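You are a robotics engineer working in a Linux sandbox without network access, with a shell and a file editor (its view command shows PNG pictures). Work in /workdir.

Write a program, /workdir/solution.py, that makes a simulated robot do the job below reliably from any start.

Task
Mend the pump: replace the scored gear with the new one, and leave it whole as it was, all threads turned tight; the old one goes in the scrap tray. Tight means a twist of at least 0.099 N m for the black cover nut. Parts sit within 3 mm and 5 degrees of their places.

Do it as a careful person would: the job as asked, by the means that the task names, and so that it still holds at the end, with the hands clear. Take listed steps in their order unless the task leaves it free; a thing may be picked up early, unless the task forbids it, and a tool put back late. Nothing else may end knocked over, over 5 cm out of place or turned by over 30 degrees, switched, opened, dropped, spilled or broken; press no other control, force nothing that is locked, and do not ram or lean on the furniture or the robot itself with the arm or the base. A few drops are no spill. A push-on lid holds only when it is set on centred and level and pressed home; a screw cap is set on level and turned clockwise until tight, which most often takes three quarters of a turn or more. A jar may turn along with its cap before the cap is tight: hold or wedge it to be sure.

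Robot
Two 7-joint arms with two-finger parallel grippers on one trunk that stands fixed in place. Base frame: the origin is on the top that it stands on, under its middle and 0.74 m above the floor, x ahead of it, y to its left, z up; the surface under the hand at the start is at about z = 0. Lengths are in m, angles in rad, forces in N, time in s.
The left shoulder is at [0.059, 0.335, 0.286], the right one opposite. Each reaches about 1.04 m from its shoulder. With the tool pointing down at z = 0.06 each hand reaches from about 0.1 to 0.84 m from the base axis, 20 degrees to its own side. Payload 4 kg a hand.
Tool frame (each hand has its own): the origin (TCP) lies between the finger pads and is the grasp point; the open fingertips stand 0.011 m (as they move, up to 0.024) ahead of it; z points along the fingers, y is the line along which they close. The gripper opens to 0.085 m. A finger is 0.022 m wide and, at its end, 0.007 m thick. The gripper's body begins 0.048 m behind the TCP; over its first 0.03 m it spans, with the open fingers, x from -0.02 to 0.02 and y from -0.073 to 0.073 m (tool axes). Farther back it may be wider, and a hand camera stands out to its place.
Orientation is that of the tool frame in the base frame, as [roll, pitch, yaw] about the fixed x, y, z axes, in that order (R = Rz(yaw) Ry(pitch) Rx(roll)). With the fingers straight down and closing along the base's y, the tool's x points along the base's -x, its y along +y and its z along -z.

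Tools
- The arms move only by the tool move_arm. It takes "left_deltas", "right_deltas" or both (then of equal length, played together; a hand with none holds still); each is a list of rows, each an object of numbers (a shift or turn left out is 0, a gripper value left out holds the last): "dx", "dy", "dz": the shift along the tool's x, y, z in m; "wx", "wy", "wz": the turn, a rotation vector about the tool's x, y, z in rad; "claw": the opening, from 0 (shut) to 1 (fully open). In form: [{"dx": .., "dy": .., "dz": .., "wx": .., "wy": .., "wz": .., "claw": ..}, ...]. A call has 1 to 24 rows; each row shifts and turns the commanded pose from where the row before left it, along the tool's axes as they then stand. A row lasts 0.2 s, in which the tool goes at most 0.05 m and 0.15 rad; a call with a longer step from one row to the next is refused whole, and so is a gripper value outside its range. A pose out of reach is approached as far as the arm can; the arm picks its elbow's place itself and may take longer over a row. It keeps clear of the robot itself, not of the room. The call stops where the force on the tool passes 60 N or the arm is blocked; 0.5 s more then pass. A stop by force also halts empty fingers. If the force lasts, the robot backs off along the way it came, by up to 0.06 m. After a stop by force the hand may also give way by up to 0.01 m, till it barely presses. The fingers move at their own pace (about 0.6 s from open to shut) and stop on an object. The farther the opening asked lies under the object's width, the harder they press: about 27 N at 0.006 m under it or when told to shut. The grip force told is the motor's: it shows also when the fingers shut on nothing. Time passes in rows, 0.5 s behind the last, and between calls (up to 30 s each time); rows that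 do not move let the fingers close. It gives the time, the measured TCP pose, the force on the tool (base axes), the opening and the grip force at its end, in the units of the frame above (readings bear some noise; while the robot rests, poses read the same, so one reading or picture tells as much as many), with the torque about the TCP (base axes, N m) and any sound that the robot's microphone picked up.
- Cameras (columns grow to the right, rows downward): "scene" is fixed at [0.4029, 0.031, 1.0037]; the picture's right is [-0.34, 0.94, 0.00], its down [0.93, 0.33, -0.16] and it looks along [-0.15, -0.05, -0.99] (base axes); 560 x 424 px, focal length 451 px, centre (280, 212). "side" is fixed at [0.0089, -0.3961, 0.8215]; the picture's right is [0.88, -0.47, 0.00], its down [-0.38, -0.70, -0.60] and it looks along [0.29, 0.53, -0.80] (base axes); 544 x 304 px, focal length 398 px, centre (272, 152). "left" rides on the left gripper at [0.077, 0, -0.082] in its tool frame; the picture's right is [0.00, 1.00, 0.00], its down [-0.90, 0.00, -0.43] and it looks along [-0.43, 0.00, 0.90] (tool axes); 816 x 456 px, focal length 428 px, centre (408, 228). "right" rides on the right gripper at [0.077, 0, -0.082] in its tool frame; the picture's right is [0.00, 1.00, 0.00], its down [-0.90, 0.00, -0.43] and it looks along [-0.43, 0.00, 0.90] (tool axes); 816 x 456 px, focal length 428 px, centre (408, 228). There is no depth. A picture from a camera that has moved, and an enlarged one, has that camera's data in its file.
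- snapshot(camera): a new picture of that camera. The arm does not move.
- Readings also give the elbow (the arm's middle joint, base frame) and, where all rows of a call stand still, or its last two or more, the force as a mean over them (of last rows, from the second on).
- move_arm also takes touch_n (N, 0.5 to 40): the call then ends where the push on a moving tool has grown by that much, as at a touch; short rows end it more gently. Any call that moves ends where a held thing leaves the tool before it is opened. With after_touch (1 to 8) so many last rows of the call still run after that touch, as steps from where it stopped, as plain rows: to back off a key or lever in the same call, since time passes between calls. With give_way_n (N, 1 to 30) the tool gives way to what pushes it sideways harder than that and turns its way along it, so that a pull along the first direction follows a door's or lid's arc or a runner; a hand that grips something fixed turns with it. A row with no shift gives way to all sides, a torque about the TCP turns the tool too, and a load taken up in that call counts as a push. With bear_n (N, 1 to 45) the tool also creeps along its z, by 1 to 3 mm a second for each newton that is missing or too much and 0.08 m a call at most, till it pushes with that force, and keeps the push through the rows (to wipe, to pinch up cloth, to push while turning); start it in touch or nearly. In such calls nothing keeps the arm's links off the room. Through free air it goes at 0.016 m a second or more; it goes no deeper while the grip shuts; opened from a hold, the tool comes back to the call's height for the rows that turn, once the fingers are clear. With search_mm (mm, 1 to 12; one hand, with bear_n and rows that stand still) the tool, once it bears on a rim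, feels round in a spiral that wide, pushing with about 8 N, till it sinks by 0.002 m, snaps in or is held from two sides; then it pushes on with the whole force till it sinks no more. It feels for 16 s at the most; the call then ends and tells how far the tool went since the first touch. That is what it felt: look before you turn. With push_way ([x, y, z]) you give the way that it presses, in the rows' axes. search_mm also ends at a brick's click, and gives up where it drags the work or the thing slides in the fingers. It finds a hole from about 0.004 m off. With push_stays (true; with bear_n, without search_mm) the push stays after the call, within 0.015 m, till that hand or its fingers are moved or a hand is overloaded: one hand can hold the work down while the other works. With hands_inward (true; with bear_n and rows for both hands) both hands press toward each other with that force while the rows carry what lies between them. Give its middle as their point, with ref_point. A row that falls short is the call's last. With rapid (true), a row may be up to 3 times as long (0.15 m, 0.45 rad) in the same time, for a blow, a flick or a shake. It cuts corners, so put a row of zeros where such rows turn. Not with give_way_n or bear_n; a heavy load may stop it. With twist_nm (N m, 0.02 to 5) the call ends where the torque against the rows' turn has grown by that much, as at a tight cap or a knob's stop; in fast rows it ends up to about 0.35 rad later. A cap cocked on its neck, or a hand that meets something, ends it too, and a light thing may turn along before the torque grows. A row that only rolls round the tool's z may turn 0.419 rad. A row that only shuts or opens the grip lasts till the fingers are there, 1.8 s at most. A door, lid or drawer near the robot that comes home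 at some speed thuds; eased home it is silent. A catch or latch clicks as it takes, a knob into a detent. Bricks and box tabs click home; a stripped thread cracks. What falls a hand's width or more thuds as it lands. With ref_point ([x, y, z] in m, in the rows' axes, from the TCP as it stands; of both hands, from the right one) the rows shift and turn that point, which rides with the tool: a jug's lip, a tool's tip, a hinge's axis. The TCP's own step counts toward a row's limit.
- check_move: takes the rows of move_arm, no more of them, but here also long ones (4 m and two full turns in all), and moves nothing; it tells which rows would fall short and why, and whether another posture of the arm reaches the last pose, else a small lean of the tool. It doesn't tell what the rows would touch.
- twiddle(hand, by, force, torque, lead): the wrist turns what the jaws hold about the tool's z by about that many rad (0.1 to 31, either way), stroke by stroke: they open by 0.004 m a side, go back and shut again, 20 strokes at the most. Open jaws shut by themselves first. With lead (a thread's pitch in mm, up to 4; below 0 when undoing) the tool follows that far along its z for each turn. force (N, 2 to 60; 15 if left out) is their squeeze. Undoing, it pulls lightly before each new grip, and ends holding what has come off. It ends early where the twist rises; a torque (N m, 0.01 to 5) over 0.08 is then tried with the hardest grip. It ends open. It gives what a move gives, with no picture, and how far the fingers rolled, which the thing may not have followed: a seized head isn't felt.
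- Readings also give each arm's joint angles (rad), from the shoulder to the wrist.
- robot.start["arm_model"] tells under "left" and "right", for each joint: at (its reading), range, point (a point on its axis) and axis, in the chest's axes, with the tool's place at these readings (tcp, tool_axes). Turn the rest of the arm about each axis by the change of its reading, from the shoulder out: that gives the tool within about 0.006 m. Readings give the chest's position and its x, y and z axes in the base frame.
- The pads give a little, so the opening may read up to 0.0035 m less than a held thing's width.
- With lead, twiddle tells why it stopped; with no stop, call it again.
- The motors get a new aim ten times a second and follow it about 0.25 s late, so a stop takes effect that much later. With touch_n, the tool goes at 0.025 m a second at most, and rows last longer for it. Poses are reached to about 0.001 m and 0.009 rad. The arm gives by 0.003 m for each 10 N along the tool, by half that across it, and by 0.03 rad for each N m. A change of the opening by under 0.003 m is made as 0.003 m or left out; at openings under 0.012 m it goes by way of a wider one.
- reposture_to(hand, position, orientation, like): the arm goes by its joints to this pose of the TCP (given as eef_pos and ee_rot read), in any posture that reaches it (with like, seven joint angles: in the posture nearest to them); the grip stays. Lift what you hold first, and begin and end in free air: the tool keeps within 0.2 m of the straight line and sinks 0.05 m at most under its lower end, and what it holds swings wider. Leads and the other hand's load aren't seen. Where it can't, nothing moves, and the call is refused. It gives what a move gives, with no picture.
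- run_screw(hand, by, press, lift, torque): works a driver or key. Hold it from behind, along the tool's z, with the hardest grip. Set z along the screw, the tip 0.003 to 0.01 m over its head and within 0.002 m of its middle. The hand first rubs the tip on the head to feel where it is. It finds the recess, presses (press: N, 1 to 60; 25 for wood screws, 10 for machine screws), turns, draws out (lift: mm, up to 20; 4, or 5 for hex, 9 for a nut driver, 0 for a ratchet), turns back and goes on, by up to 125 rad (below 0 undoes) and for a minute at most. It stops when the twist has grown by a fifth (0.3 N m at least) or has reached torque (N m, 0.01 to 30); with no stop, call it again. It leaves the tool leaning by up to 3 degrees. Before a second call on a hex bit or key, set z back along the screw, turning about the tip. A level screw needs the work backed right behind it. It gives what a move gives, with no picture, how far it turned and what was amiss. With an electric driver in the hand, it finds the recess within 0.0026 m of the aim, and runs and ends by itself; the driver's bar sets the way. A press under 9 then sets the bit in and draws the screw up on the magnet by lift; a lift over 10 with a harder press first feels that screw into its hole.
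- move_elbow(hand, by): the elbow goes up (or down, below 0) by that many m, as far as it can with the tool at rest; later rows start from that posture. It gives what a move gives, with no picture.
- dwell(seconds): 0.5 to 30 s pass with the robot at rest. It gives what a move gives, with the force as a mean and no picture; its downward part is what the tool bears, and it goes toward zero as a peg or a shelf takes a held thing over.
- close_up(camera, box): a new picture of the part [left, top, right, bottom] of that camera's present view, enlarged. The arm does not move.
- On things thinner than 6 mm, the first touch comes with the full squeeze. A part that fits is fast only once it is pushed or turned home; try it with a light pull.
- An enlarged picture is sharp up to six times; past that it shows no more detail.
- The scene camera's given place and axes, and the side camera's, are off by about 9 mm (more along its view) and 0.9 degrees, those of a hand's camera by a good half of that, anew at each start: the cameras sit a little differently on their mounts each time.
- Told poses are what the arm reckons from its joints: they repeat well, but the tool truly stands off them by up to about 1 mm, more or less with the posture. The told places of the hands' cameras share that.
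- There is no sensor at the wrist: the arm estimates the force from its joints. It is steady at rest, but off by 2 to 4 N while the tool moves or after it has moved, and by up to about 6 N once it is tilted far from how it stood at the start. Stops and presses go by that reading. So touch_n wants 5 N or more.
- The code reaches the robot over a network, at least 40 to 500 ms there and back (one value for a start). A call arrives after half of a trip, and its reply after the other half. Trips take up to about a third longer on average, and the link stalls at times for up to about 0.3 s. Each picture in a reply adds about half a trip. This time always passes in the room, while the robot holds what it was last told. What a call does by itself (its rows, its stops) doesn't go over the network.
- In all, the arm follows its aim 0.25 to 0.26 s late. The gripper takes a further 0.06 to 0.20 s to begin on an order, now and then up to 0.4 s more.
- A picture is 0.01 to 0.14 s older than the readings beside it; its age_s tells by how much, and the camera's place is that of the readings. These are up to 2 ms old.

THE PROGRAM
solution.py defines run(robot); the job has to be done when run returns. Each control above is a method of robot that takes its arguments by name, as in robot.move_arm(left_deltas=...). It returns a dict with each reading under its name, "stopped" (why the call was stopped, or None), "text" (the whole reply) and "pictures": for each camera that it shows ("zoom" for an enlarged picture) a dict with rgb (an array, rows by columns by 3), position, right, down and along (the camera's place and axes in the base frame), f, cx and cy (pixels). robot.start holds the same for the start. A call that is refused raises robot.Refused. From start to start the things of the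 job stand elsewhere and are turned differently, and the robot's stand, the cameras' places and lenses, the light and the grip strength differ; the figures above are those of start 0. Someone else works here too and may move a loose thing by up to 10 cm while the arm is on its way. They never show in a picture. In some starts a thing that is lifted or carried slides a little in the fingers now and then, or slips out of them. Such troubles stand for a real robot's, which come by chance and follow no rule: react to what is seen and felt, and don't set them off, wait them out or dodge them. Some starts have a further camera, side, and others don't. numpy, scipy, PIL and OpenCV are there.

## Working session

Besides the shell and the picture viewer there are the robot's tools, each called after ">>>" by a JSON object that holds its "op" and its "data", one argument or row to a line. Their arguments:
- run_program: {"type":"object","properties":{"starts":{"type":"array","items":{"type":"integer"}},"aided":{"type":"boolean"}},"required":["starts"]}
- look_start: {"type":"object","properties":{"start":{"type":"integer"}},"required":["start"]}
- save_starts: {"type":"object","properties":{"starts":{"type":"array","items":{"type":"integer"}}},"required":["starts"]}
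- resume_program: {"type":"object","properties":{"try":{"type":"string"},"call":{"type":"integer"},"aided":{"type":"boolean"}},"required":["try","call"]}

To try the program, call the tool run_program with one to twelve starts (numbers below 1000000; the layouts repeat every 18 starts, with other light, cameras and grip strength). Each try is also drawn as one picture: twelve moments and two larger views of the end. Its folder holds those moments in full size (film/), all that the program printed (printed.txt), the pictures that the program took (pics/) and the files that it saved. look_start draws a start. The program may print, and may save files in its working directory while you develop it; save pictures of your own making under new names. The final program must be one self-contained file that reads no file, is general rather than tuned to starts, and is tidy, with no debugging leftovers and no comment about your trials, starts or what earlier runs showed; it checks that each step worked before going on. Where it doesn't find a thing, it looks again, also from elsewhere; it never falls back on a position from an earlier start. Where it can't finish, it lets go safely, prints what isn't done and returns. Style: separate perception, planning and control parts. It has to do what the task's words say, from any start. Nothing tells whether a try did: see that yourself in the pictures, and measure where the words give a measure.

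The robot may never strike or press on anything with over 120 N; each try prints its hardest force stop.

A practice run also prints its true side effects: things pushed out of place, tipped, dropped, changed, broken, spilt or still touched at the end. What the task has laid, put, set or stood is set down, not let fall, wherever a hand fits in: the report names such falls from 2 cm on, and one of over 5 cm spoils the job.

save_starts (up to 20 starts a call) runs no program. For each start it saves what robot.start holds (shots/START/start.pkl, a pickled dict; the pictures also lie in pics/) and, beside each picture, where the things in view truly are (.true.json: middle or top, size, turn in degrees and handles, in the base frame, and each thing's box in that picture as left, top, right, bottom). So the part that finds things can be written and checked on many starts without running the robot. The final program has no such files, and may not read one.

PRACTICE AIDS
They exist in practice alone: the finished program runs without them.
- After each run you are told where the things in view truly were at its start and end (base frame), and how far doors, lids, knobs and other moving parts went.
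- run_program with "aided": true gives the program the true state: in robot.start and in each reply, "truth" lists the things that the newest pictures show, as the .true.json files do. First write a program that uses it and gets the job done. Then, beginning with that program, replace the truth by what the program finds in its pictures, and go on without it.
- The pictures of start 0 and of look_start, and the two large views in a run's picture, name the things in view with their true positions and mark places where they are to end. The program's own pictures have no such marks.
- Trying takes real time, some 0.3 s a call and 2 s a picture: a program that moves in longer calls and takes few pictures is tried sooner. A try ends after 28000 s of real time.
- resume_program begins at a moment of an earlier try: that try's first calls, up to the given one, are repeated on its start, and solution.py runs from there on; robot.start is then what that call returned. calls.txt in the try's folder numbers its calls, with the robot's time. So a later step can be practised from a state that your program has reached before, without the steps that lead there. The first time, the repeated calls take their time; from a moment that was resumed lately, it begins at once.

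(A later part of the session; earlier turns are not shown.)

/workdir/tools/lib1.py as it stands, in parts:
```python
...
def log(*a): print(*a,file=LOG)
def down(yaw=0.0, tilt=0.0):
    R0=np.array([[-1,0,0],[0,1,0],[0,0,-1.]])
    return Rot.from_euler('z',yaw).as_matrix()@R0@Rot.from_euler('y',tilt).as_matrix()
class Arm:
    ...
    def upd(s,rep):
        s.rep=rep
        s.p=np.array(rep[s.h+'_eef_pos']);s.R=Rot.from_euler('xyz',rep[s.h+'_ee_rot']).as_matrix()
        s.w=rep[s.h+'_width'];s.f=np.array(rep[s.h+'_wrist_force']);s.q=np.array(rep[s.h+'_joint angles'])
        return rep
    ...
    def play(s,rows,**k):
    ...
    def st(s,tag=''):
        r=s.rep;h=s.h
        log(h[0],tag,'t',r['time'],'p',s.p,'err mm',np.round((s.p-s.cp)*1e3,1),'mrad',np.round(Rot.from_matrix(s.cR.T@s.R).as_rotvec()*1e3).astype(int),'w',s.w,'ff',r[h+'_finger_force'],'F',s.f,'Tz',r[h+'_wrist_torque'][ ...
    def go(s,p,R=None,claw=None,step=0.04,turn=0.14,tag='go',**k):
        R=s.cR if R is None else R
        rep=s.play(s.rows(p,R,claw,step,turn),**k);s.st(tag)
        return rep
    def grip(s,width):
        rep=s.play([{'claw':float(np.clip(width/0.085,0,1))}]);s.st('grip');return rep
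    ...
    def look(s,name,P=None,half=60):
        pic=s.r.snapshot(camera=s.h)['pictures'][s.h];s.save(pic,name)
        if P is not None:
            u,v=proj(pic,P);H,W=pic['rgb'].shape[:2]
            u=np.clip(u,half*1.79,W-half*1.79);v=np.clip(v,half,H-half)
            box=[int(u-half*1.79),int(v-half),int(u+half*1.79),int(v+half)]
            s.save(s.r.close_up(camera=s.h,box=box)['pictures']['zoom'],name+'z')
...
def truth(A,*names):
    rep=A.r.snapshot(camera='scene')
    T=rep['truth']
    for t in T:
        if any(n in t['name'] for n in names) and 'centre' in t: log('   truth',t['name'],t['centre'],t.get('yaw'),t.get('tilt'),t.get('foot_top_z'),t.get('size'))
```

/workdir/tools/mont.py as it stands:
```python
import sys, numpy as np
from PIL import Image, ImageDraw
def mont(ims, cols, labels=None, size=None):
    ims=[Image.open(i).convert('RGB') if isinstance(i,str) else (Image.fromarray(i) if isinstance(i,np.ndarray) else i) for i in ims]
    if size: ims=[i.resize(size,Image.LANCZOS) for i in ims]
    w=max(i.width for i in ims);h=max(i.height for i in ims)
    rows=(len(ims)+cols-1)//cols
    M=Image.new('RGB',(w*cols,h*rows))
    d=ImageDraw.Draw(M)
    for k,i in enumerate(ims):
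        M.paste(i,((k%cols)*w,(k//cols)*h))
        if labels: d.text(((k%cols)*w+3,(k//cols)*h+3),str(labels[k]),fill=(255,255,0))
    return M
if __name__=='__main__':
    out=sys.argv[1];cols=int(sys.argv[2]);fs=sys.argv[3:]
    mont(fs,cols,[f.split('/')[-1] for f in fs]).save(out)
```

View /workdir/view/a.png

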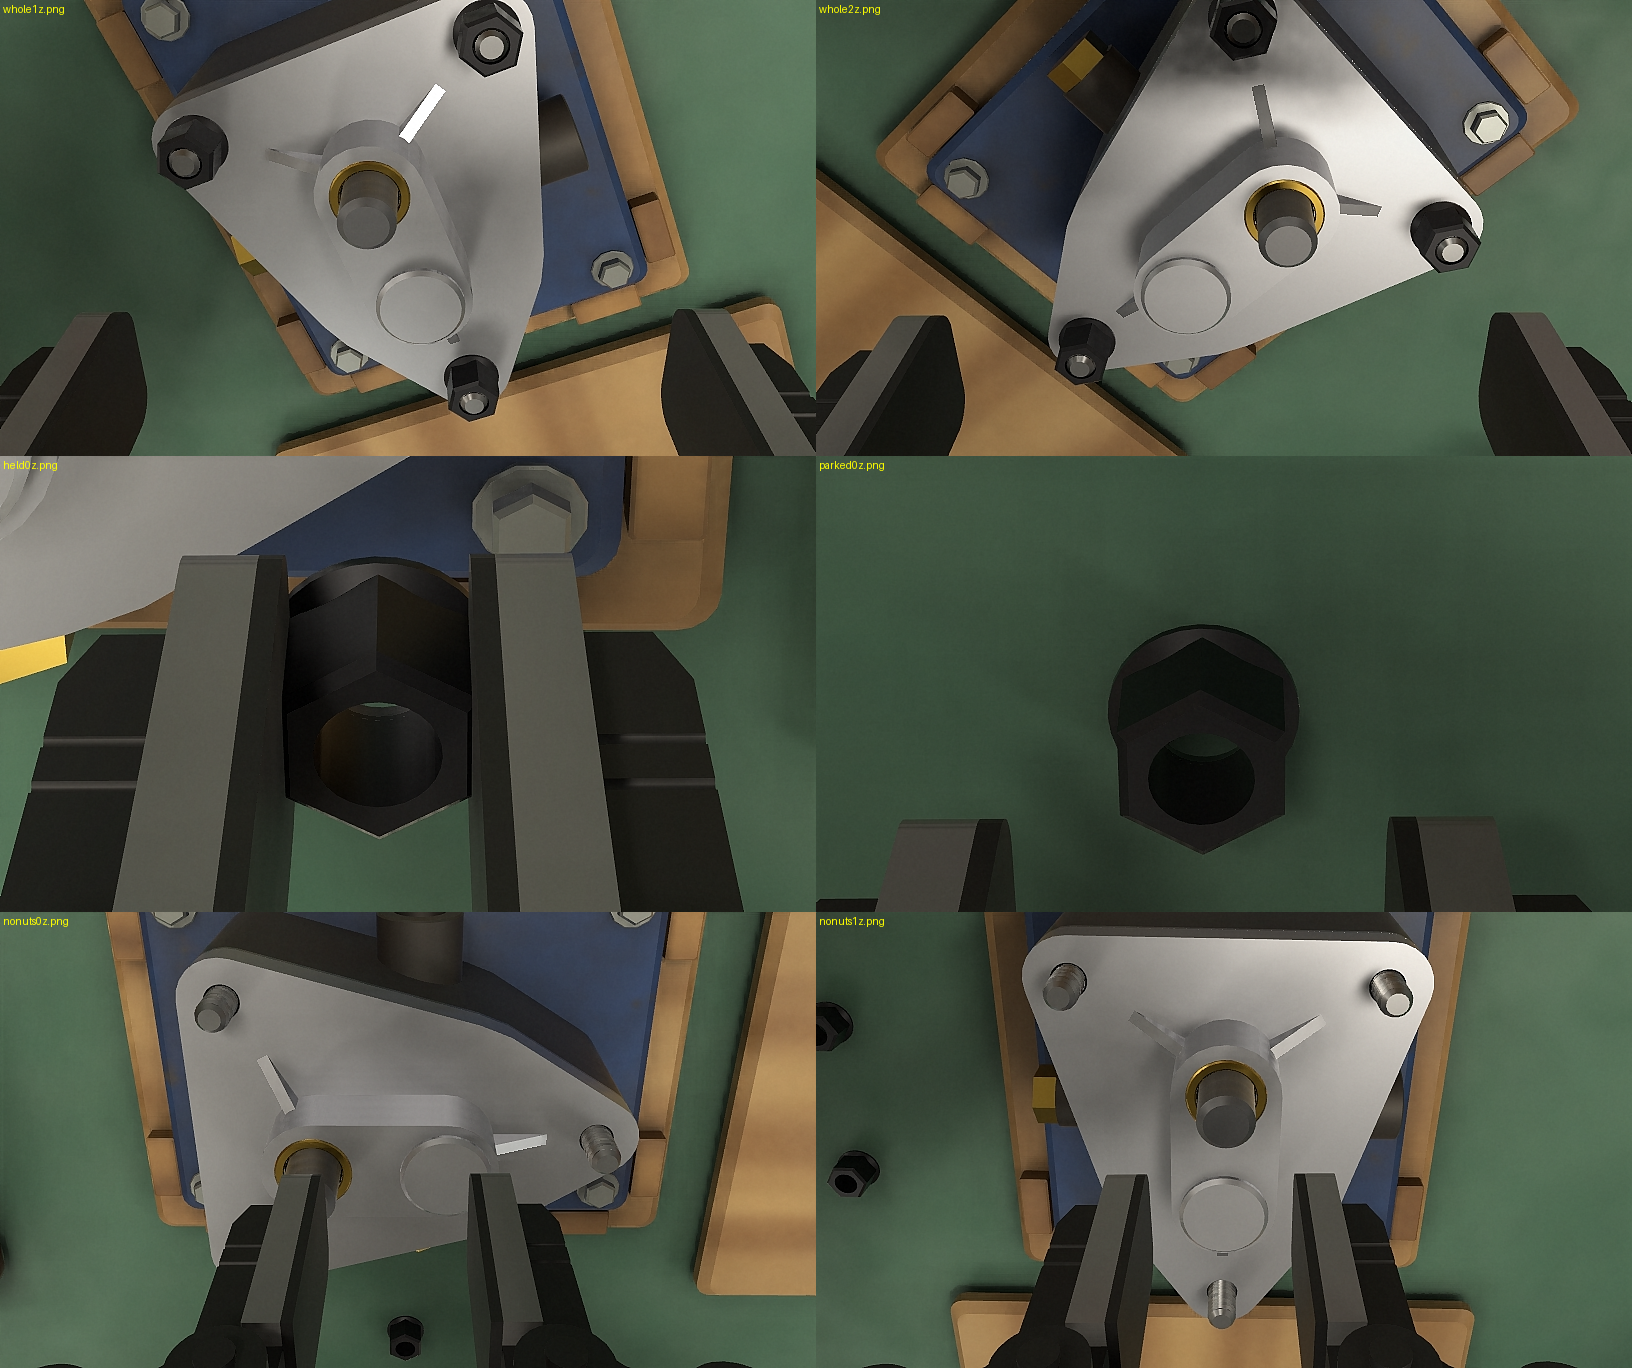

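```bash
cd /workdir
cat >> tools/lib1.py <<'E'
def ring(L,name,P,z,yaws,half,back=0.035):
    y0=None
    for i,yaw in enumerate(yaws):
        R=down(yaw)
        if y0 is not None and abs(yaw-y0)>2.5: L.go(L.cp,down((yaw+y0)/2))
        L.go(np.array([P[0],P[1],z])+R[:,0]*back,R);y0=yaw
        L.look(f'{name}{i}',P,half)
E
cat tools/lib1.py > solution.py; cat >> solution.py <<'E'
def run(robot):
    L=Arm(robot,'left');h=math.pi/2
    C=np.array([0.2934,-0.0188,0])
    B=C+[0,-0.005,0]
    L.go(B+[0,0,0.14],down(h),claw=0.04)
    L.go(B+[0,0,0.102],step=0.01,touch_n=8)
    L.look('cov_open',B+[0,0,0.085],120)
    L.grip(0)
    L.look('cov_shut',B+[0,0,0.085],120)
    L.go(B+[0,0,0.16],step=0.004,touch_n=15)
    L.play([{}]*3);L.st('hang')
    L.look('cov_held',B+[0,0,0.14],140)
    truth(L,'gear')
    S=np.array([0.345,0.175,0])
    L.go(S+[0,0,0.16]);L.go(S+[0,0,0.06])
    L.go(S+[0,0,0.04],step=0.002,touch_n=5)
    L.grip(0.085)
    L.go(S+[0,0,0.13]);truth(L,'cover')
    ring(L,'covpark',S+[0,0,0.025],0.12,[h,0],130,0.02)
    L.go(S+[0,0,0.16])
    I=C+[0,0.011,0]
    ring(L,'open',C+[0,0,0.07],0.16,[0,h,2*h,1,-0.8],110,0.03)
    ring(L,'openc',B+[0,0,0.07],0.14,[0,h],70,0.05)
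    truth(L,'gear')
    L.go(I+[0,0,0.14],down(h),claw=0.03)
    L.go(I+[0,0,0.097],step=0.01,touch_n=8)
    L.grip(0)
    L.look('old_shut',I+[0,0,0.07],80)
    L.go(I+[0,0,0.14],step=0.004,touch_n=15)
    L.play([{}]*3);L.st('hang')
    L.look('old_held',I+[0,0,0.11],80)
    truth(L,'gear')
    T=np.array([0.325,-0.243,0])
    L.go(I+[0,0,0.18]);L.go(T+[0,0,0.18]);L.go(T+[0,0,0.07])
    L.go(T+[0,0,0.04],step=0.002,touch_n=5)
    L.grip(0.085)
    L.go(T+[0,0,0.11]);truth(L,'gear')
    ring(L,'old',T+[0,0,0.03],0.11,[h,0],70,0.03)
    L.go(T+[0,0,0.17])
    ring(L,'empty',C+[0,0,0.07],0.16,[0,h,2*h,1,-0.8],110,0.03)
    ring(L,'emptyc',B+[0,0,0.07],0.14,[0,h],70,0.05)
    L.go(C+[0,0.05,0.2],down(h))
    G=np.array([0.25,0.219,0])
    ring(L,'new',G+[0,0,0.04],0.12,[h,2.5],70,0.03)
    L.go(G+[0.05,-0.05,0.2],down(h))
    truth(L,'gear')
E
```

```text
(no output)
```

>>> {"op": "resume_program", "data": {
  "try": "005_start3",
  "call": 187,
  "aided": true
}}

```text
start 3: the program ran to its end; ended at 532 s after 101 calls; force stops 0; side effects: none; picture: runs/006_start3/film.png
truly, at the start (base frame, m): drive gear middle [0.294, -0.039, 0.075], turned -72.0 degrees; new gear middle [0.25, 0.219, 0.037], turned 163.0 degrees; gear cover middle [0.294, -0.015, 0.082], turned -90.0 degrees; black cover nut middle [0.294, 0.033, 0.082], turned -90.0 degrees; black cover nut middle [0.256, -0.061, 0.082], turned -90.0 degrees; black cover nut middle [0.332, -0.061, 0.082], turned -90.0 degrees; scrap tray top [0.325, -0.243, 0.004], turned -89.0 degrees; gear pump leaflet middle [0.599, 0.037, 0.133], turned -90.0 degrees; gear pump body middle [0.294, -0.018, 0.051], turned -90.0 degrees; scrap tray middle [0.325, -0.243, 0.015], turned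 -89.0 degrees; gear board middle [0.296, 0.175, 0.007], turned -90.0 degrees; oil pump board middle [0.294, -0.018, 0.011], turned -90.0 degrees; blue work t-shirt middle [0.265, -0.494, 0.039], its own corners (two of the hem, then the upper outer ends) [[0.145, -0.437, 0.002], [0.22, -0.47, 0.002], [0.245, -0.56, 0.001], [0.197, -0.366, 0.001]], the middle of its top edge [0.384, -0.515, 0.002], 14% lying open
truly, at the end (base frame, m): drive gear middle [0.293, -0.04, 0.075], turned -72.0 degrees; new gear middle [0.25, 0.219, 0.037], turned 163.0 degrees; gear cover middle [0.347, 0.184, 0.028], turned -90.0 degrees; black cover nut middle [0.434, 0.041, 0.006], turned -150.0 degrees; black cover nut middle [0.433, -0.079, 0.006], turned -150.0 degrees; black cover nut middle [0.433, -0.019, 0.006], turned -150.0 degrees; scored gear middle [0.324, -0.244, 0.027], turned -90.0 degrees; scrap tray top [0.325, -0.243, 0.004], turned -89.0 degrees; gear board middle [0.296, 0.175, 0.007], turned -90.0 degrees; gear pump body middle [0.293, -0.019, 0.051], turned -90.0 degrees; oil pump board middle [0.294, -0.019, 0.011], turned -90.0 degrees; gear pump leaflet middle [0.599, 0.037, 0.133], turned -90.0 degrees; folded work t-shirt middle [0.516, 0.434, 0.029], turned -89.0 degrees; folded work t-shirt middle [0.508, 0.432, 0.009], turned -91.0 degrees; scrap tray middle [0.325, -0.243, 0.015], turned -89.0 degrees; blue work t-shirt middle [0.265, -0.494, 0.039], its own corners (two of the hem, then the upper outer ends) [[0.145, -0.437, 0.002], [0.22, -0.47, 0.002], [0.245, -0.56, 0.001], [0.197, -0.366, 0.001]], the middle of its top edge [0.384, -0.515, 0.002], 14% lying open
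```

```bash
cd /workdir/runs/006_start3; grep -E "truth (sc|gear cov)|STOP|hang|grip" -A0 log.txt | sed -e 's/ q \[.*//' -e 's/  */ /g' | cut -c1-125; python3 ../../tools/mont.py ../../view/a.png 2 cov_heldz.png covpark0z.png openc0z.png openc1z.png emptyc0z.png emptyc1z.png old_heldz.png new0z.png
```

```text
l grip t 410.4 p [ 0.2932 -0.0236 0.1021] err mm [-0.2 0.2 0.1] mrad [-2 0 3] w 0.0259 ff 44.9 F [0.7 0. 1. ] Tz -0.12
--
l hang t 416.5 p [ 0.2933 -0.0236 0.161 ] err mm [-0.1 0.2 1. ] mrad [-4 0 2] w 0.0259 ff 44.7 F [ 1.2 0.9 -2.3] Tz -0.25
--
 truth gear cover [0.293, -0.015, 0.141] -90.0 0 [0.127, 0.154] [0.118, 0.099, 0.027]
--
STOP stopped in row 8 (left hand): the force on the tool changed by as much as was asked; the commanded pose now lies on the 
--
l grip t 427.3 p [0.3465 0.1742 0.0482] err mm [ 1.5 -0.8 -0.1] mrad [2 0 3] w 0.0851 ff 0.0 F [1.6 0.2 0.8] Tz -0.15
--
 truth gear cover [0.347, 0.184, 0.028] -90.0 0 [0.014, 0.041] [0.118, 0.099, 0.027]
--
 truth gear cover [0.347, 0.184, 0.028] -90.0 0 [0.014, 0.041] [0.118, 0.099, 0.027]
 truth scored gear [0.293, -0.008, 0.067] -90.0 0 [0.044, 0.09] [0.038, 0.037, 0.046]
--
l grip t 469.6 p [ 0.2933 -0.0083 0.0967] err mm [-0.1 -0.5 -0.3] mrad [ 2 -1 3] w 0.0128 ff 45.4 F [1. 0.3 1.4] Tz -0.11
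--
l hang t 474.9 p [ 0.2937 -0.0083 0.1397] err mm [ 0.3 -0.5 -0.3] mrad [ 1 -1 3] w 0.0128 ff 44.9 F [ 1.1 0.7 -3. ] Tz -0.31
--
 truth gear cover [0.347, 0.184, 0.028] -90.0 0 [0.014, 0.041] [0.118, 0.099, 0.027]
 truth scored gear [0.293, -0.008, 0.11] -90.0 0 [0.087, 0.133] [0.038, 0.037, 0.046]
--
STOP stopped in row 10 (left hand): the force on the tool changed by as much as was asked; the commanded pose now lies on the
--
l grip t 484.8 p [ 0.3248 -0.244 0.0564] err mm [-0.2 -1. -0.2] mrad [2 0 3] w 0.0848 ff 0.2 F [0.4 0.5 1. ] Tz 0.1
--
 truth gear cover [0.347, 0.184, 0.028] -90.0 0 [0.014, 0.041] [0.118, 0.099, 0.027]
 truth scored gear [0.324, -0.244, 0.027] -90.0 0 [0.004, 0.05] [0.038, 0.037, 0.046]
--
 truth gear cover [0.347, 0.184, 0.028] -90.0 0 [0.014, 0.041] [0.118, 0.099, 0.027]
 truth scored gear [0.324, -0.244, 0.027] -90.0 0 [0.004, 0.05] [0.038, 0.037, 0.046]
```

View /workdir/view/a.png

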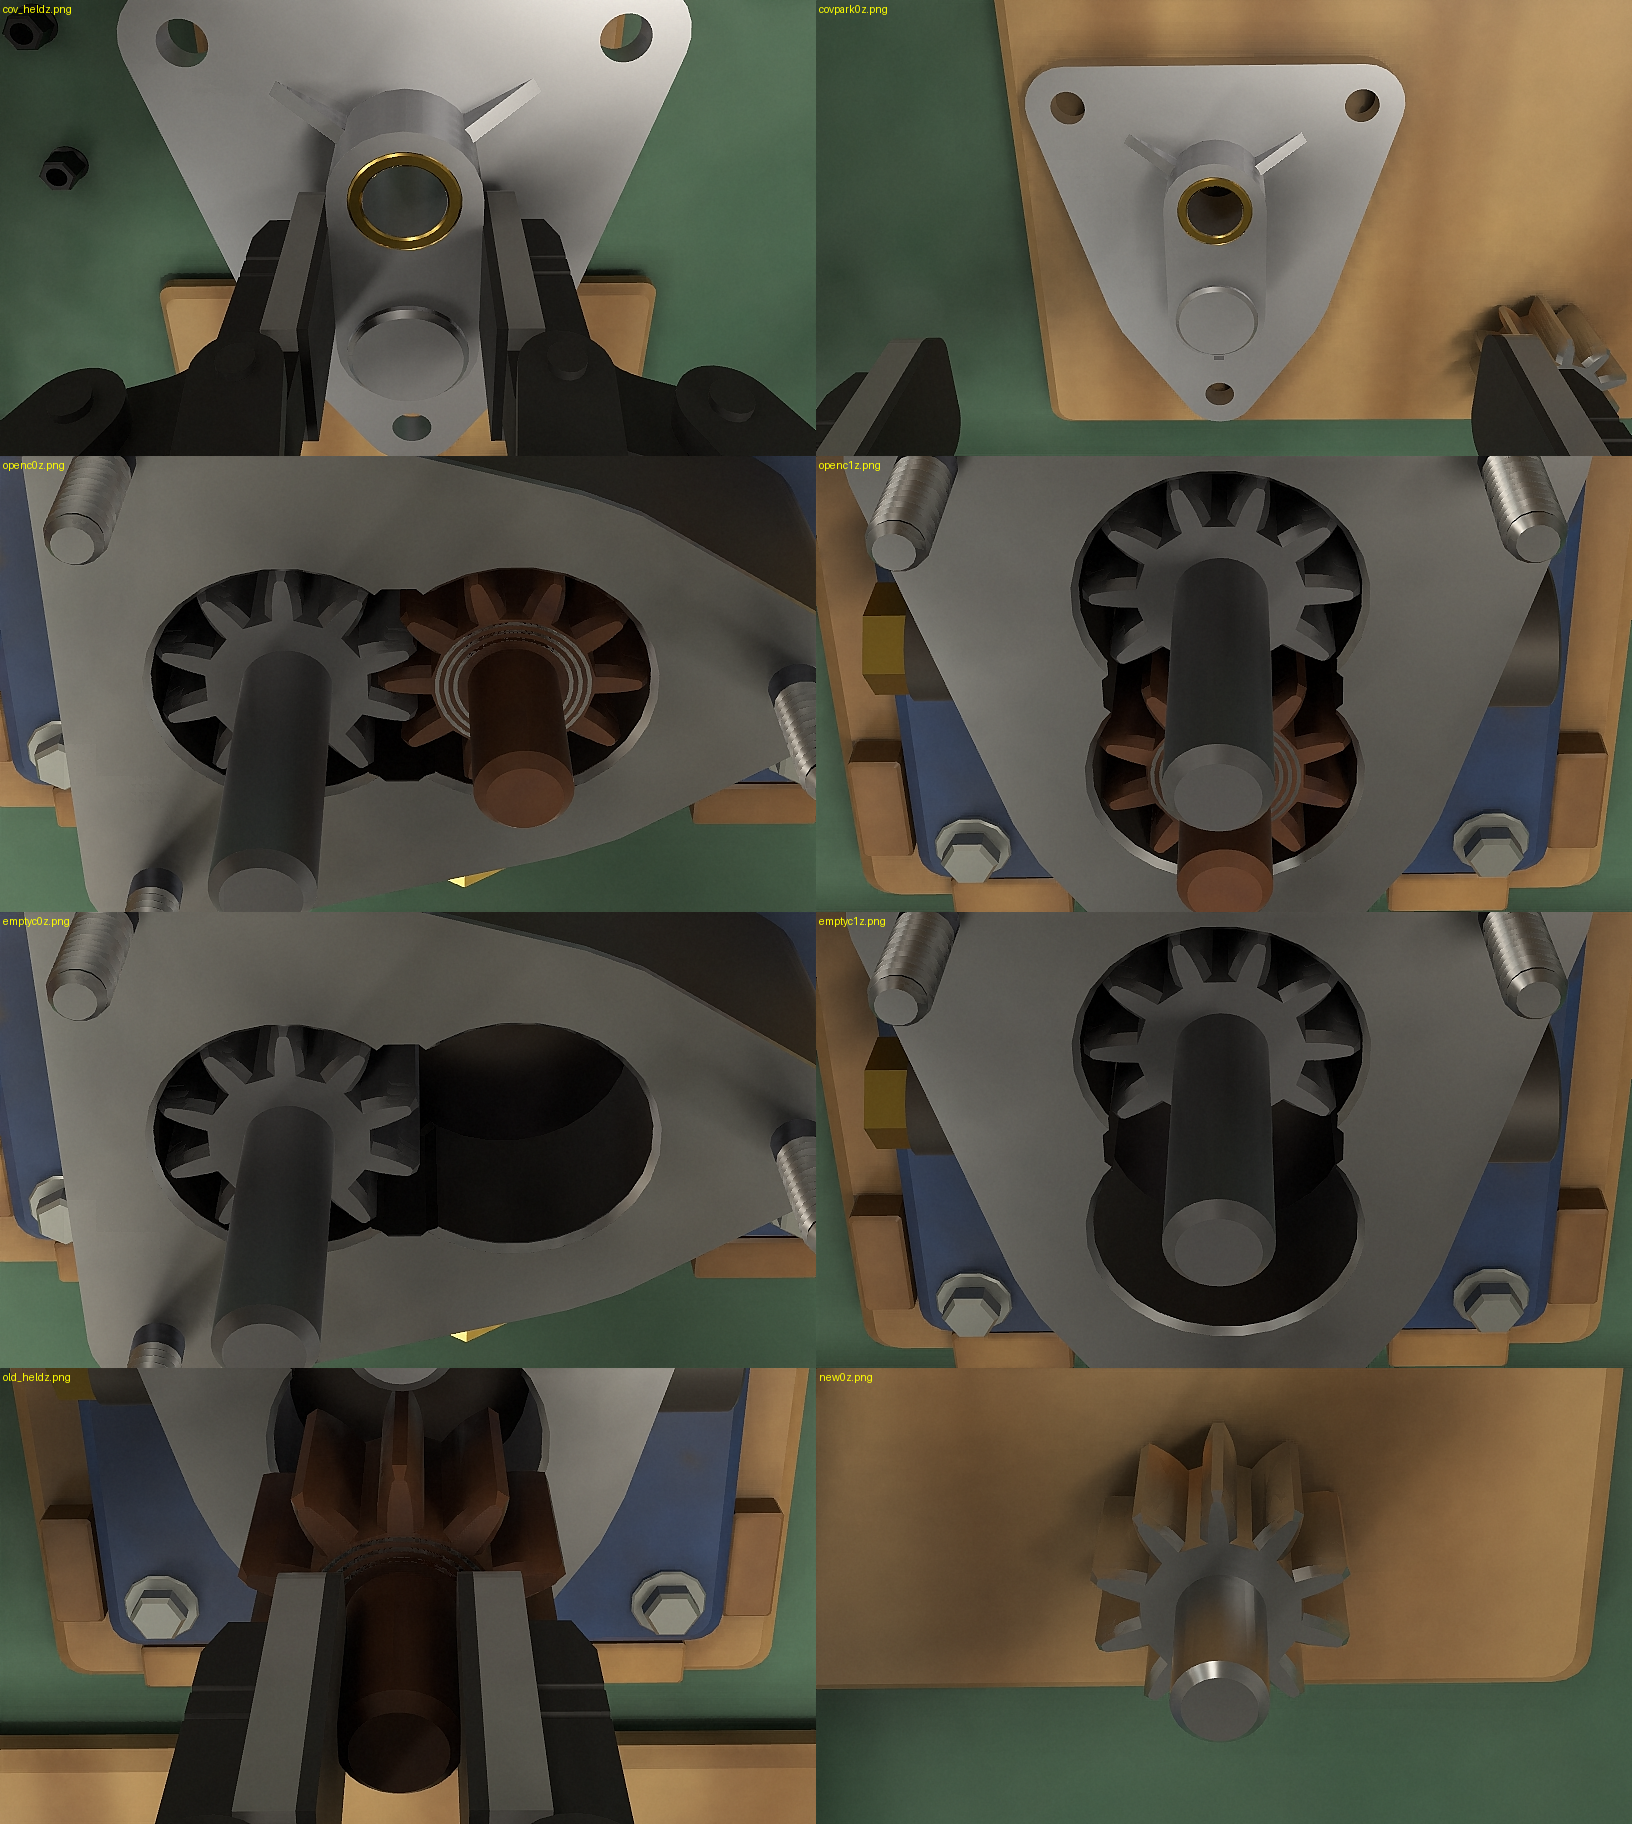

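```bash
cd /workdir; tail -1 runs/006_start3/calls.txt
cat tools/lib1.py > solution.py; cat >> solution.py <<'E'
def run(robot):
    L=Arm(robot,'left');Rr=Arm(robot,'right');h=math.pi/2
    C=np.array([0.2934,-0.0188,0]);I=C+[0,0.011,0]
    L.go([0.38,0.40,0.33],down(h))
    Rr.upd(L.rep)
    G=np.array([0.25,0.219,0])
    Rr.go([0.3,-0.02,0.25],down(h));Rr.go(G+[0,0,0.2]);Rr.go(G+[0,0,0.11],claw=0.03)
    Rr.go(G+[0,0,0.067],step=0.01,touch_n=8);Rr.grip(0)
    Rr.go(G+[0,0,0.14]);Rr.look('new_held',G+[0,0,0.11],90)
    Rr.go(I+[0,0,0.14]);truth(Rr,'new','drive')
    for off,dy in (([0,0,0],0),([0.001,0,0],0),([0,0.0015,0],0),([0,0,0],0.16),([0,0,0],0.31),([0,0,0],0)):
        log('TRY',off,dy)
        Rr.go(I+off+[0,0,0.127],down(h+dy),step=0.004)
        Rr.go(I+off+[0,0,0.094],step=0.002,touch_n=8)
        truth(Rr,'new','drive')
        if Rr.p[2]>0.105:
            Rr.look('jam',I+[0,0,0.08],90)
            Rr.go(Rr.cp+[0,0,-0.002],step=0.001);truth(Rr,'new','drive')
        if off==[0,0,0] and dy==0 and Rr.rep['time']>590: break
        Rr.go(I+off+[0,0,0.127],step=0.004)
    Rr.grip(0.04);Rr.go(I+[0,0,0.16]);Rr.look('newin',I+[0,0,0.07],110)
    Rr.go([0.38,-0.35,0.33])
    L.upd(Rr.rep)
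    S=np.array([0.3465,0.1745,0]);B=C+[0,-0.005,0]
    L.go(S+[0,0,0.12],claw=0.045);L.go(S+[0,0,0.0485],step=0.01,touch_n=8);L.grip(0)
    L.go(S+[0,0,0.16]);L.go(B+[0,0,0.16]);truth(L,'cover','body')
    for off,dy in (([0,0,0],0),([0.0012,0,0],0),([0,0,0],0.03),([0,0,0],0)):
        log('TRY',off,dy)
        L.go(B+off+[0,0,0.146],down(h+dy),step=0.004)
        L.go(B+off+[0,0,0.098],step=0.002,touch_n=8)
        truth(L,'gear cover','body')
        if off==[0,0,0] and dy==0 and L.rep['time']>640: break
        L.go(B+off+[0,0,0.146],step=0.004)
    L.grip(0.045);L.go(B+[0,0,0.15]);truth(L,'gear','nut')
E
```

```text
288 532.0 s snapshot
```

```bash
cd /workdir; python3 - <<'E'
s=open('solution.py').read()
s=s.replace("for off,dy in (([0,0,0],0),([0.001,0,0],0),([0,0.0015,0],0),([0,0,0],0.16),([0,0,0],0.31),([0,0,0],0)):","for k,(off,dy) in enumerate((([0,0,0],0),([0.001,0,0],0),([0,0.0015,0],0),([0,0,0],0.16),([0,0,0],-0.16),([0,0,0],-0.16))):")
s=s.replace("if off==[0,0,0] and dy==0 and Rr.rep['time']>590: break","if k==5: break")
s=s.replace("for off,dy in (([0,0,0],0),([0.0012,0,0],0),([0,0,0],0.03),([0,0,0],0)):","for k,(off,dy) in enumerate((([0,0,0],0),([0.0012,0,0],0),([0,0,0],0.03),([0,0,0],0))):")
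s=s.replace("if off==[0,0,0] and dy==0 and L.rep['time']>640: break","if k==3: break")
open('solution.py','w').write(s)
E
```

```text
(no output)
```

>>> {"op": "resume_program", "data": {
  "try": "006_start3",
  "call": 288,
  "aided": true
}}

```text
start 3: the program ran to its end; ended at 633 s after 87 calls; force stops 0; side effects: none; picture: runs/007_start3/film.png
truly, at the start (base frame, m): drive gear middle [0.294, -0.039, 0.075], turned -72.0 degrees; new gear middle [0.25, 0.219, 0.037], turned 163.0 degrees; gear cover middle [0.294, -0.015, 0.082], turned -90.0 degrees; black cover nut middle [0.294, 0.033, 0.082], turned -90.0 degrees; black cover nut middle [0.256, -0.061, 0.082], turned -90.0 degrees; black cover nut middle [0.332, -0.061, 0.082], turned -90.0 degrees; scrap tray top [0.325, -0.243, 0.004], turned -89.0 degrees; gear pump leaflet middle [0.599, 0.037, 0.133], turned -90.0 degrees; gear pump body middle [0.294, -0.018, 0.051], turned -90.0 degrees; scrap tray middle [0.325, -0.243, 0.015], turned -89.0 degrees; gear board middle [0.296, 0.175, 0.007], turned -90.0 degrees; oil pump board middle [0.294, -0.018, 0.011], turned -90.0 degrees; blue work t-shirt middle [0.265, -0.494, 0.039], its own corners (two of the hem, then the upper outer ends) [[0.145, -0.437, 0.002], [0.22, -0.47, 0.002], [0.245, -0.56, 0.001], [0.197, -0.366, 0.001]], the middle of its top edge [0.384, -0.515, 0.002], 14% lying open
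truly, at the end (base frame, m): drive gear middle [0.293, -0.041, 0.075], turned -72.0 degrees; new gear middle [0.292, -0.011, 0.084], turned 173.0 degrees; gear cover middle [0.293, -0.018, 0.114], turned -91.0 degrees; black cover nut middle [0.434, 0.041, 0.006], turned -150.0 degrees; black cover nut middle [0.433, -0.079, 0.006], turned -150.0 degrees; black cover nut middle [0.433, -0.019, 0.006], turned -150.0 degrees; scored gear middle [0.324, -0.244, 0.027], turned -90.0 degrees; scrap tray top [0.325, -0.243, 0.004], turned -89.0 degrees; gear pump body middle [0.293, -0.019, 0.051], turned -90.0 degrees; oil pump board middle [0.294, -0.019, 0.011], turned -90.0 degrees; gear board middle [0.296, 0.175, 0.007], turned -90.0 degrees; scrap tray middle [0.325, -0.243, 0.015], turned -89.0 degrees; gear pump leaflet middle [0.599, 0.037, 0.133], turned -90.0 degrees; blue work t-shirt middle [0.265, -0.494, 0.039], its own corners (two of the hem, then the upper outer ends) [[0.145, -0.437, 0.002], [0.22, -0.47, 0.002], [0.245, -0.56, 0.001], [0.197, -0.366, 0.001]], the middle of its top edge [0.384, -0.515, 0.002], 14% lying open
```

```bash
cd /workdir/runs/007_start3; cat log.txt | grep -v -E "truth (gear board|gear pump leaf|black)" | sed -e 's/ q \[.*//' -e 's/  */ /g' -e 's/ff [0-9.]* //' -e 's/\] \[0.0[0-9]*, 0.0[0-9]*, 0.0[0-9]*\]/]/' -e 's/STOP.*/STOP/'| cut -c1-115
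```

```text
l go t 535.0 p [0.3812 0.3987 0.33 ] err mm [ 1.2 -1.3 -0. ] mrad [-2 -4 2] w 0.0848 F [0. 0.6 0.9] Tz -0.16
r go t 538.3 p [ 0.2995 -0.0197 0.2501] err mm [-0.5 0.3 0.1] mrad [ 1 2 -2] w 0.0851 F [1. 0.4 0.3] Tz -0.1
r go t 541.2 p [0.2505 0.2186 0.2014] err mm [ 0.5 -0.4 1.4] mrad [1 0 0] w 0.0851 F [ 0. 0.4 -1.7] Tz -0.28
r go t 543.1 p [0.2508 0.2178 0.1108] err mm [ 0.8 -1.2 0.8] mrad [2 4 0] w 0.0296 F [-0.2 0.7 -0.8] Tz -0.07
r go t 545.5 p [0.2511 0.2182 0.0679] err mm [ 1.1 -0.8 0.9] mrad [2 4 0] w 0.0296 F [-0.3 1.3 0.5] Tz -0.09
r grip t 546.8 p [0.2511 0.2182 0.0679] err mm [ 1.1 -0.8 0.9] mrad [2 4 0] w 0.0128 F [-0.5 1.4 0.4] Tz -0.11
r go t 547.9 p [0.25 0.2174 0.1409] err mm [ 0. -1.6 0.9] mrad [2 2 0] w 0.0128 F [ 0.9 0.5 -2.9] Tz -0.02
r go t 551.5 p [ 0.2931 -0.0074 0.1402] err mm [-0.3 0.4 0.2] mrad [2 0 0] w 0.0128 F [-0.9 1. -2.7] Tz -0.13
 truth drive gear [0.293, -0.04, 0.075] -72.0 0 [0.044, 0.106]
 truth new gear [0.293, 0.004, 0.111] 166.0 52 [0.078, 0.145]
TRY [0, 0, 0] 0
r go t 554.1 p [ 0.2941 -0.0078 0.1281] err mm [0.7 0. 1.1] mrad [2 0 0] w 0.0128 F [-0.6 -0.2 -1.9] Tz -0.08
STOP
r go t 556.0 p [ 0.294 -0.0086 0.1237] err mm [ 0.6 -0.8 0. ] mrad [8 0 2] w 0.0128 F [-0.8 -0.6 -0.8] Tz -0.08
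 truth drive gear [0.293, -0.04, 0.075] -72.0 0 [0.044, 0.106]
 truth new gear [0.294, 0.003, 0.095] 166.0 52 [0.061, 0.128]
r go t 558.6 p [ 0.2938 -0.0084 0.1236] err mm [ 0.4 -0.6 1.9] mrad [ 4 -4 3] w 0.0128 F [ 0.5 -1.1 1.6] Tz -0.15
 truth drive gear [0.293, -0.04, 0.075] -72.0 0 [0.044, 0.106]
 truth new gear [0.294, 0.003, 0.095] 166.0 53 [0.061, 0.128]
r go t 560.0 p [ 0.2933 -0.0079 0.1268] err mm [-0.1 -0.1 -0.2] mrad [-2 -1 2] w 0.0128 F [-1. -0.1 -2.4] Tz -0.12
TRY [0.001, 0, 0] 0
r go t 560.9 p [ 0.2945 -0.0079 0.1273] err mm [ 0.1 -0.1 0.3] mrad [-2 -1 2] w 0.0128 F [-1. -0.1 -2.4] Tz -0.12
STOP
r go t 562.6 p [ 0.2951 -0.0083 0.1236] err mm [ 0.7 -0.5 -0. ] mrad [-2 -1 2] w 0.0128 F [-0.8 -0.2 -1.6] Tz -0.04
 truth drive gear [0.293, -0.04, 0.075] -72.0 0 [0.044, 0.106]
 truth new gear [0.295, 0.003, 0.095] 166.0 53 [0.061, 0.128]
r go t 565.3 p [ 0.2949 -0.0085 0.1235] err mm [ 0.5 -0.7 1.9] mrad [-1 -3 2] w 0.0128 F [-1.5 -1.8 4.9] Tz -0.03
 truth drive gear [0.293, -0.04, 0.075] -72.0 0 [0.044, 0.106]
 truth new gear [0.295, 0.003, 0.095] 166.0 53 [0.061, 0.128]
r go t 566.6 p [ 0.2944 -0.0085 0.1269] err mm [ 0. -0.7 -0.1] mrad [-2 -1 2] w 0.0128 F [-0.7 0.3 -2. ] Tz -0.28
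TRY [0, 0.0015, 0] 0
r go t 567.6 p [ 0.2934 -0.0068 0.1272] err mm [ 0. -0.5 0.2] mrad [-2 -1 2] w 0.0128 F [-0.2 0.4 -2.2] Tz -0.11
STOP
r go t 569.3 p [ 0.2941 -0.0075 0.1234] err mm [ 0.7 -1.2 -0. ] mrad [-2 -1 2] w 0.0128 F [ 0.5 -0.1 0.1] Tz -0.25
 truth drive gear [0.293, -0.04, 0.075] -72.0 0 [0.044, 0.106]
 truth new gear [0.294, 0.004, 0.095] 166.0 53 [0.061, 0.128]
r go t 572.0 p [ 0.2937 -0.0075 0.1234] err mm [ 0.3 -1.2 2. ] mrad [ 4 -2 3] w 0.0128 F [ 1.7 -2.4 4.4] Tz -0.21
 truth drive gear [0.293, -0.04, 0.075] -72.0 0 [0.044, 0.106]
 truth new gear [0.294, 0.004, 0.095] 166.0 53 [0.061, 0.128]
r go t 573.4 p [ 0.2936 -0.0072 0.1267] err mm [ 0.2 -0.9 -0.3] mrad [-2 -2 1] w 0.0128 F [ 0.6 0.2 -2.5] Tz -0.11
TRY [0, 0, 0] 0.16
r go t 574.5 p [ 0.2936 -0.0084 0.1274] err mm [ 0.2 -0.6 0.4] mrad [-2 0 -3] w 0.0128 F [ 0.7 0.3 -2.8] Tz -0.16
STOP
r go t 576.2 p [ 0.2934 -0.0082 0.1237] err mm [ 0. -0.4 0. ] mrad [-2 0 -1] w 0.0128 F [ 0.8 0.2 -2.6] Tz -0.04
 truth drive gear [0.293, -0.04, 0.075] -72.0 0 [0.044, 0.106]
 truth new gear [0.291, 0.003, 0.095] 175.0 53 [0.061, 0.128]
r go t 578.8 p [ 0.2934 -0.0085 0.1236] err mm [ 0. -0.7 1.9] mrad [ 0 -2 -1] w 0.0128 F [ 0.4 -1.8 4.7] Tz -0.04
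 truth drive gear [0.293, -0.04, 0.075] -72.0 0 [0.044, 0.106]
 truth new gear [0.291, 0.003, 0.095] 175.0 53 [0.061, 0.128]
r go t 580.2 p [ 0.2935 -0.0087 0.126 ] err mm [ 0.1 -0.9 -1. ] mrad [-2 0 -1] w 0.0128 F [ 0.7 -0.5 -2.6] Tz -0.06
TRY [0, 0, 0] -0.16
r go t 581.5 p [ 0.2934 -0.0084 0.1266] err mm [ 0. -0.6 -0.4] mrad [ 1 3 -3] w 0.0128 F [ 0.4 0.8 -2.8] Tz -0.1
STOP
r go t 583.2 p [ 0.2937 -0.0081 0.1237] err mm [ 0.3 -0.3 -0. ] mrad [ 1 3 -3] w 0.0128 F [ 0.7 0.1 -2.3] Tz -0.15
 truth drive gear [0.293, -0.04, 0.075] -72.0 0 [0.044, 0.106]
 truth new gear [0.295, 0.003, 0.095] 157.0 52 [0.061, 0.128]
r go t 585.9 p [ 0.2935 -0.0083 0.1236] err mm [ 0.1 -0.5 1.9] mrad [ 2 2 -3] w 0.0128 F [-0.2 -1.5 4.3] Tz -0.16
 truth drive gear [0.293, -0.04, 0.075] -72.0 0 [0.044, 0.106]
 truth new gear [0.295, 0.003, 0.095] 157.0 53 [0.061, 0.128]
r go t 587.3 p [ 0.2936 -0.0085 0.1261] err mm [ 0.2 -0.7 -0.9] mrad [-2 3 -3] w 0.0128 F [ 0.7 0.2 -2.6] Tz -0.13
TRY [0, 0, 0] -0.16
r go t 588.2 p [ 0.2936 -0.0086 0.1266] err mm [ 0.2 -0.8 -0.4] mrad [ 1 3 -3] w 0.0128 F [ 0.7 0.1 -2.6] Tz -0.17
STOP
r go t 589.9 p [ 0.294 -0.0082 0.1237] err mm [ 0.6 -0.4 -0. ] mrad [ 1 3 -3] w 0.0128 F [ 0.7 0.3 -2.3] Tz -0.06
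 truth drive gear [0.293, -0.04, 0.075] -72.0 0 [0.044, 0.106]
 truth new gear [0.295, 0.003, 0.095] 157.0 53 [0.061, 0.128]
r go t 592.6 p [ 0.2938 -0.0083 0.1236] err mm [ 0.4 -0.5 1.9] mrad [ 2 2 -3] w 0.0128 F [ 0. -1.4 4.1] Tz -0.06
 truth drive gear [0.293, -0.04, 0.075] -72.0 0 [0.044, 0.106]
 truth new gear [0.295, 0.003, 0.095] 157.0 53 [0.061, 0.128]
r grip t 594.6 p [ 0.2939 -0.0083 0.1236] err mm [ 0.5 -0.5 1.9] mrad [ 1 2 -3] w 0.04 F [ 0.7 0.2 -0.7] Tz -0.05
r go t 595.5 p [ 0.2936 -0.008 0.1596] err mm [ 0.2 -0.2 -0.4] mrad [-1 0 -3] w 0.04 F [ 0.6 0.8 -1.3] Tz -0.06
STOP
r go t 599.0 p [ 0.3605 -0.2768 0.2947] err mm [-0.9 -0.4 1.2] mrad [ 2 -3 -9] w 0.04 F [ 0.2 1.4 -1. ] Tz -0.24
l go t 602.1 p [0.3482 0.175 0.119 ] err mm [ 1.7 0.5 -1. ] mrad [-2 -2 2] w 0.0448 F [1.3 0.9 1.3] Tz -0.29
l go t 606.4 p [0.3467 0.1743 0.0477] err mm [ 0.2 -0.2 -0.8] mrad [-1 -4 3] w 0.0448 F [ 1. -0.3 1. ] Tz -0.21
l grip t 608.0 p [0.3467 0.1744 0.0478] err mm [ 0.2 -0.1 -0.7] mrad [-1 -2 3] w 0.0259 F [0.4 0.2 3.7] Tz -0.22
l go t 609.5 p [0.3472 0.1748 0.1599] err mm [ 0.7 0.3 -0.1] mrad [ 0 -2 2] w 0.0259 F [-0.3 0.1 -3.5] Tz -0.14
l go t 611.4 p [ 0.2935 -0.0249 0.1588] err mm [ 0.1 -1.1 -1.2] mrad [ 0 -4 3] w 0.0259 F [ 0.8 1.5 -1.1] Tz -0.1
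 truth gear cover [0.293, -0.015, 0.139] -90.0 0 [0.126, 0.153] [0.118, 0.099, 0.027]
 truth gear pump body [0.293, -0.019, 0.051] -90.0 0 [0.014, 0.088] [0.16, 0.124, 0.074]
TRY [0, 0, 0] 0
l go t 613.3 p [ 0.2944 -0.0239 0.1451] err mm [ 1. -0.1 -0.9] mrad [ 0 -4 3] w 0.0259 F [-0.1 0.5 0.6] Tz 0.1
STOP
l go t 615.5 p [ 0.2938 -0.0246 0.1374] err mm [ 0.4 -0.8 0. ] mrad [ 0 -2 3] w 0.0259 F [-0.2 -0.2 0. ] Tz -0.01
 truth gear cover [0.293, -0.015, 0.117] -90.0 0 [0.104, 0.131] [0.118, 0.099, 0.027]
 truth gear pump body [0.293, -0.019, 0.051] -90.0 0 [0.014, 0.088] [0.16, 0.124, 0.074]
l go t 617.1 p [ 0.2941 -0.0242 0.1459] err mm [ 0.7 -0.4 -0.1] mrad [ 0 -2 2] w 0.0259 F [ 1. 0.7 -3. ] Tz -0.14
TRY [0.0012, 0, 0] 0
l go t 618.0 p [ 0.2951 -0.0241 0.1457] err mm [ 0.5 -0.3 -0.3] mrad [ 0 -2 2] w 0.0259 F [ 0.7 0.6 -2.8] Tz -0.17
STOP
l go t 620.1 p [ 0.2946 -0.0246 0.137 ] err mm [ 0. -0.8 0. ] mrad [-1 -4 3] w 0.0259 F [ 1.2 0.6 -0.3] Tz -0.14
 truth gear cover [0.294, -0.015, 0.117] -90.0 0 [0.104, 0.131] [0.118, 0.099, 0.027]
 truth gear pump body [0.293, -0.019, 0.051] -90.0 0 [0.014, 0.088] [0.16, 0.124, 0.074]
l go t 621.9 p [ 0.2956 -0.0246 0.1462] err mm [ 1. -0.8 0.2] mrad [ 0 -2 2] w 0.0259 F [ 0.7 1.9 -2.8] Tz -0.24
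TRY [0, 0, 0] 0.03
l go t 622.8 p [ 0.2942 -0.0243 0.1464] err mm [ 0.8 -0.5 0.4] mrad [-1 -4 4] w 0.0259 F [ 1.5 1.2 -2.5] Tz -0.32
STOP
l go t 625.0 p [ 0.2939 -0.0247 0.1372] err mm [ 0.5 -0.9 0. ] mrad [-2 -2 4] w 0.0259 F [ 0.6 -0.1 -0.6] Tz -0.03
 truth gear cover [0.293, -0.015, 0.117] -88.0 0 [0.104, 0.131] [0.118, 0.099, 0.027]
 truth gear pump body [0.293, -0.019, 0.051] -90.0 0 [0.014, 0.088] [0.16, 0.124, 0.074]
l go t 626.6 p [ 0.2943 -0.0236 0.1456] err mm [ 0.9 0.2 -0.4] mrad [-1 -2 4] w 0.0259 F [ 0.5 0.3 -2.6] Tz -0.31
TRY [0, 0, 0] 0
l go t 627.5 p [ 0.2943 -0.0235 0.1459] err mm [ 0.9 0.3 -0.1] mrad [-1 -2 0] w 0.0259 F [ 0.4 0.2 -2.1] Tz -0.3
STOP
l go t 629.7 p [ 0.2935 -0.0243 0.1371] err mm [ 0.1 -0.5 0. ] mrad [-1 -2 0] w 0.0259 F [ 1. -0.2 -1.1] Tz -0.15
 truth gear cover [0.293, -0.015, 0.117] -90.0 0 [0.104, 0.131] [0.118, 0.099, 0.027]
 truth gear pump body [0.293, -0.019, 0.051] -90.0 0 [0.014, 0.088] [0.16, 0.124, 0.074]
l grip t 631.2 p [ 0.2942 -0.024 0.1371] err mm [ 0.8 -0.2 0. ] mrad [-1 -2 0] w 0.0448 F [1.1 0.1 0.4] Tz -0.21
l go t 632.2 p [ 0.2939 -0.0243 0.1501] err mm [ 0.5 -0.5 0.1] mrad [-1 -2 0] w 0.0448 F [0.2 0.5 0.1] Tz -0.11
 truth drive gear [0.293, -0.041, 0.075] -72.0 1 [0.044, 0.107]
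 truth new gear [0.292, -0.011, 0.084] 173.0 90 [0.061, 0.108]
 truth gear cover [0.293, -0.018, 0.114] -91.0 11 [0.089, 0.138] [0.118, 0.099, 0.027]
 truth scored gear [0.324, -0.244, 0.027] -90.0 0 [0.004, 0.05]
 truth gear pump body [0.293, -0.019, 0.051] -90.0 0 [0.014, 0.088] [0.16, 0.124, 0.074]
```

```bash
cd /workdir/runs/007_start3; grep STOP log.txt | sort | uniq -c | cut -c1-330; grep -A1 "STOP" log.txt | grep "t 599" ; grep -n "" calls.txt | sed -n 287,300p | tr '\n' ' '; python3 ../../tools/mont.py ../../view/a.png 2 new_heldz.png jamz.png
```

```text
      1 STOP stopped in row 10 (right hand): the arm was blocked (forearm on something outside); the commanded pose is now the measured one
      5 STOP stopped in row 5 (right hand): the force on the tool changed by as much as was asked; the commanded pose now lies on the row's line, as far along as the tool got
      1 STOP stopped in row 6 (right hand): the force on the tool changed by as much as was asked; the commanded pose now lies on the row's line, as far along as the tool got
      3 STOP stopped in row 7 (left hand): the force on the tool changed by as much as was asked; the commanded pose now lies on the row's line, as far along as the tool got
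      1 STOP stopped in row 8 (left hand): the force on the tool changed by as much as was asked; the commanded pose now lies on the row's line, as far along as the tool got
r go t 599.0 p [ 0.3605 -0.2768  0.2947] err mm [-0.9 -0.4  1.2] mrad [ 2 -3 -9] w 0.04 ff 0.0 F [ 0.2  1.4 -1. ] Tz -0.24 q [-0.66  1.08 -2.19  1.86  0.88  1.93  3.07]
287:287 531.8 s move_arm 288:288 532.0 s snapshot 289:289 535.0 s move_arm 290:290 538.3 s move_arm 291:291 541.2 s move_arm 292:292 543.1 s move_arm 293:293 545.5 s move_arm 294:294 546.8 s move_arm 295:295 547.9 s move_arm 296:296 548.1 s snapshot 297:297 548.6 s close_up 298:298 551.5 s move_arm 299:299 551.7 s snapshot 300:300 554.1 s move_arm 
```

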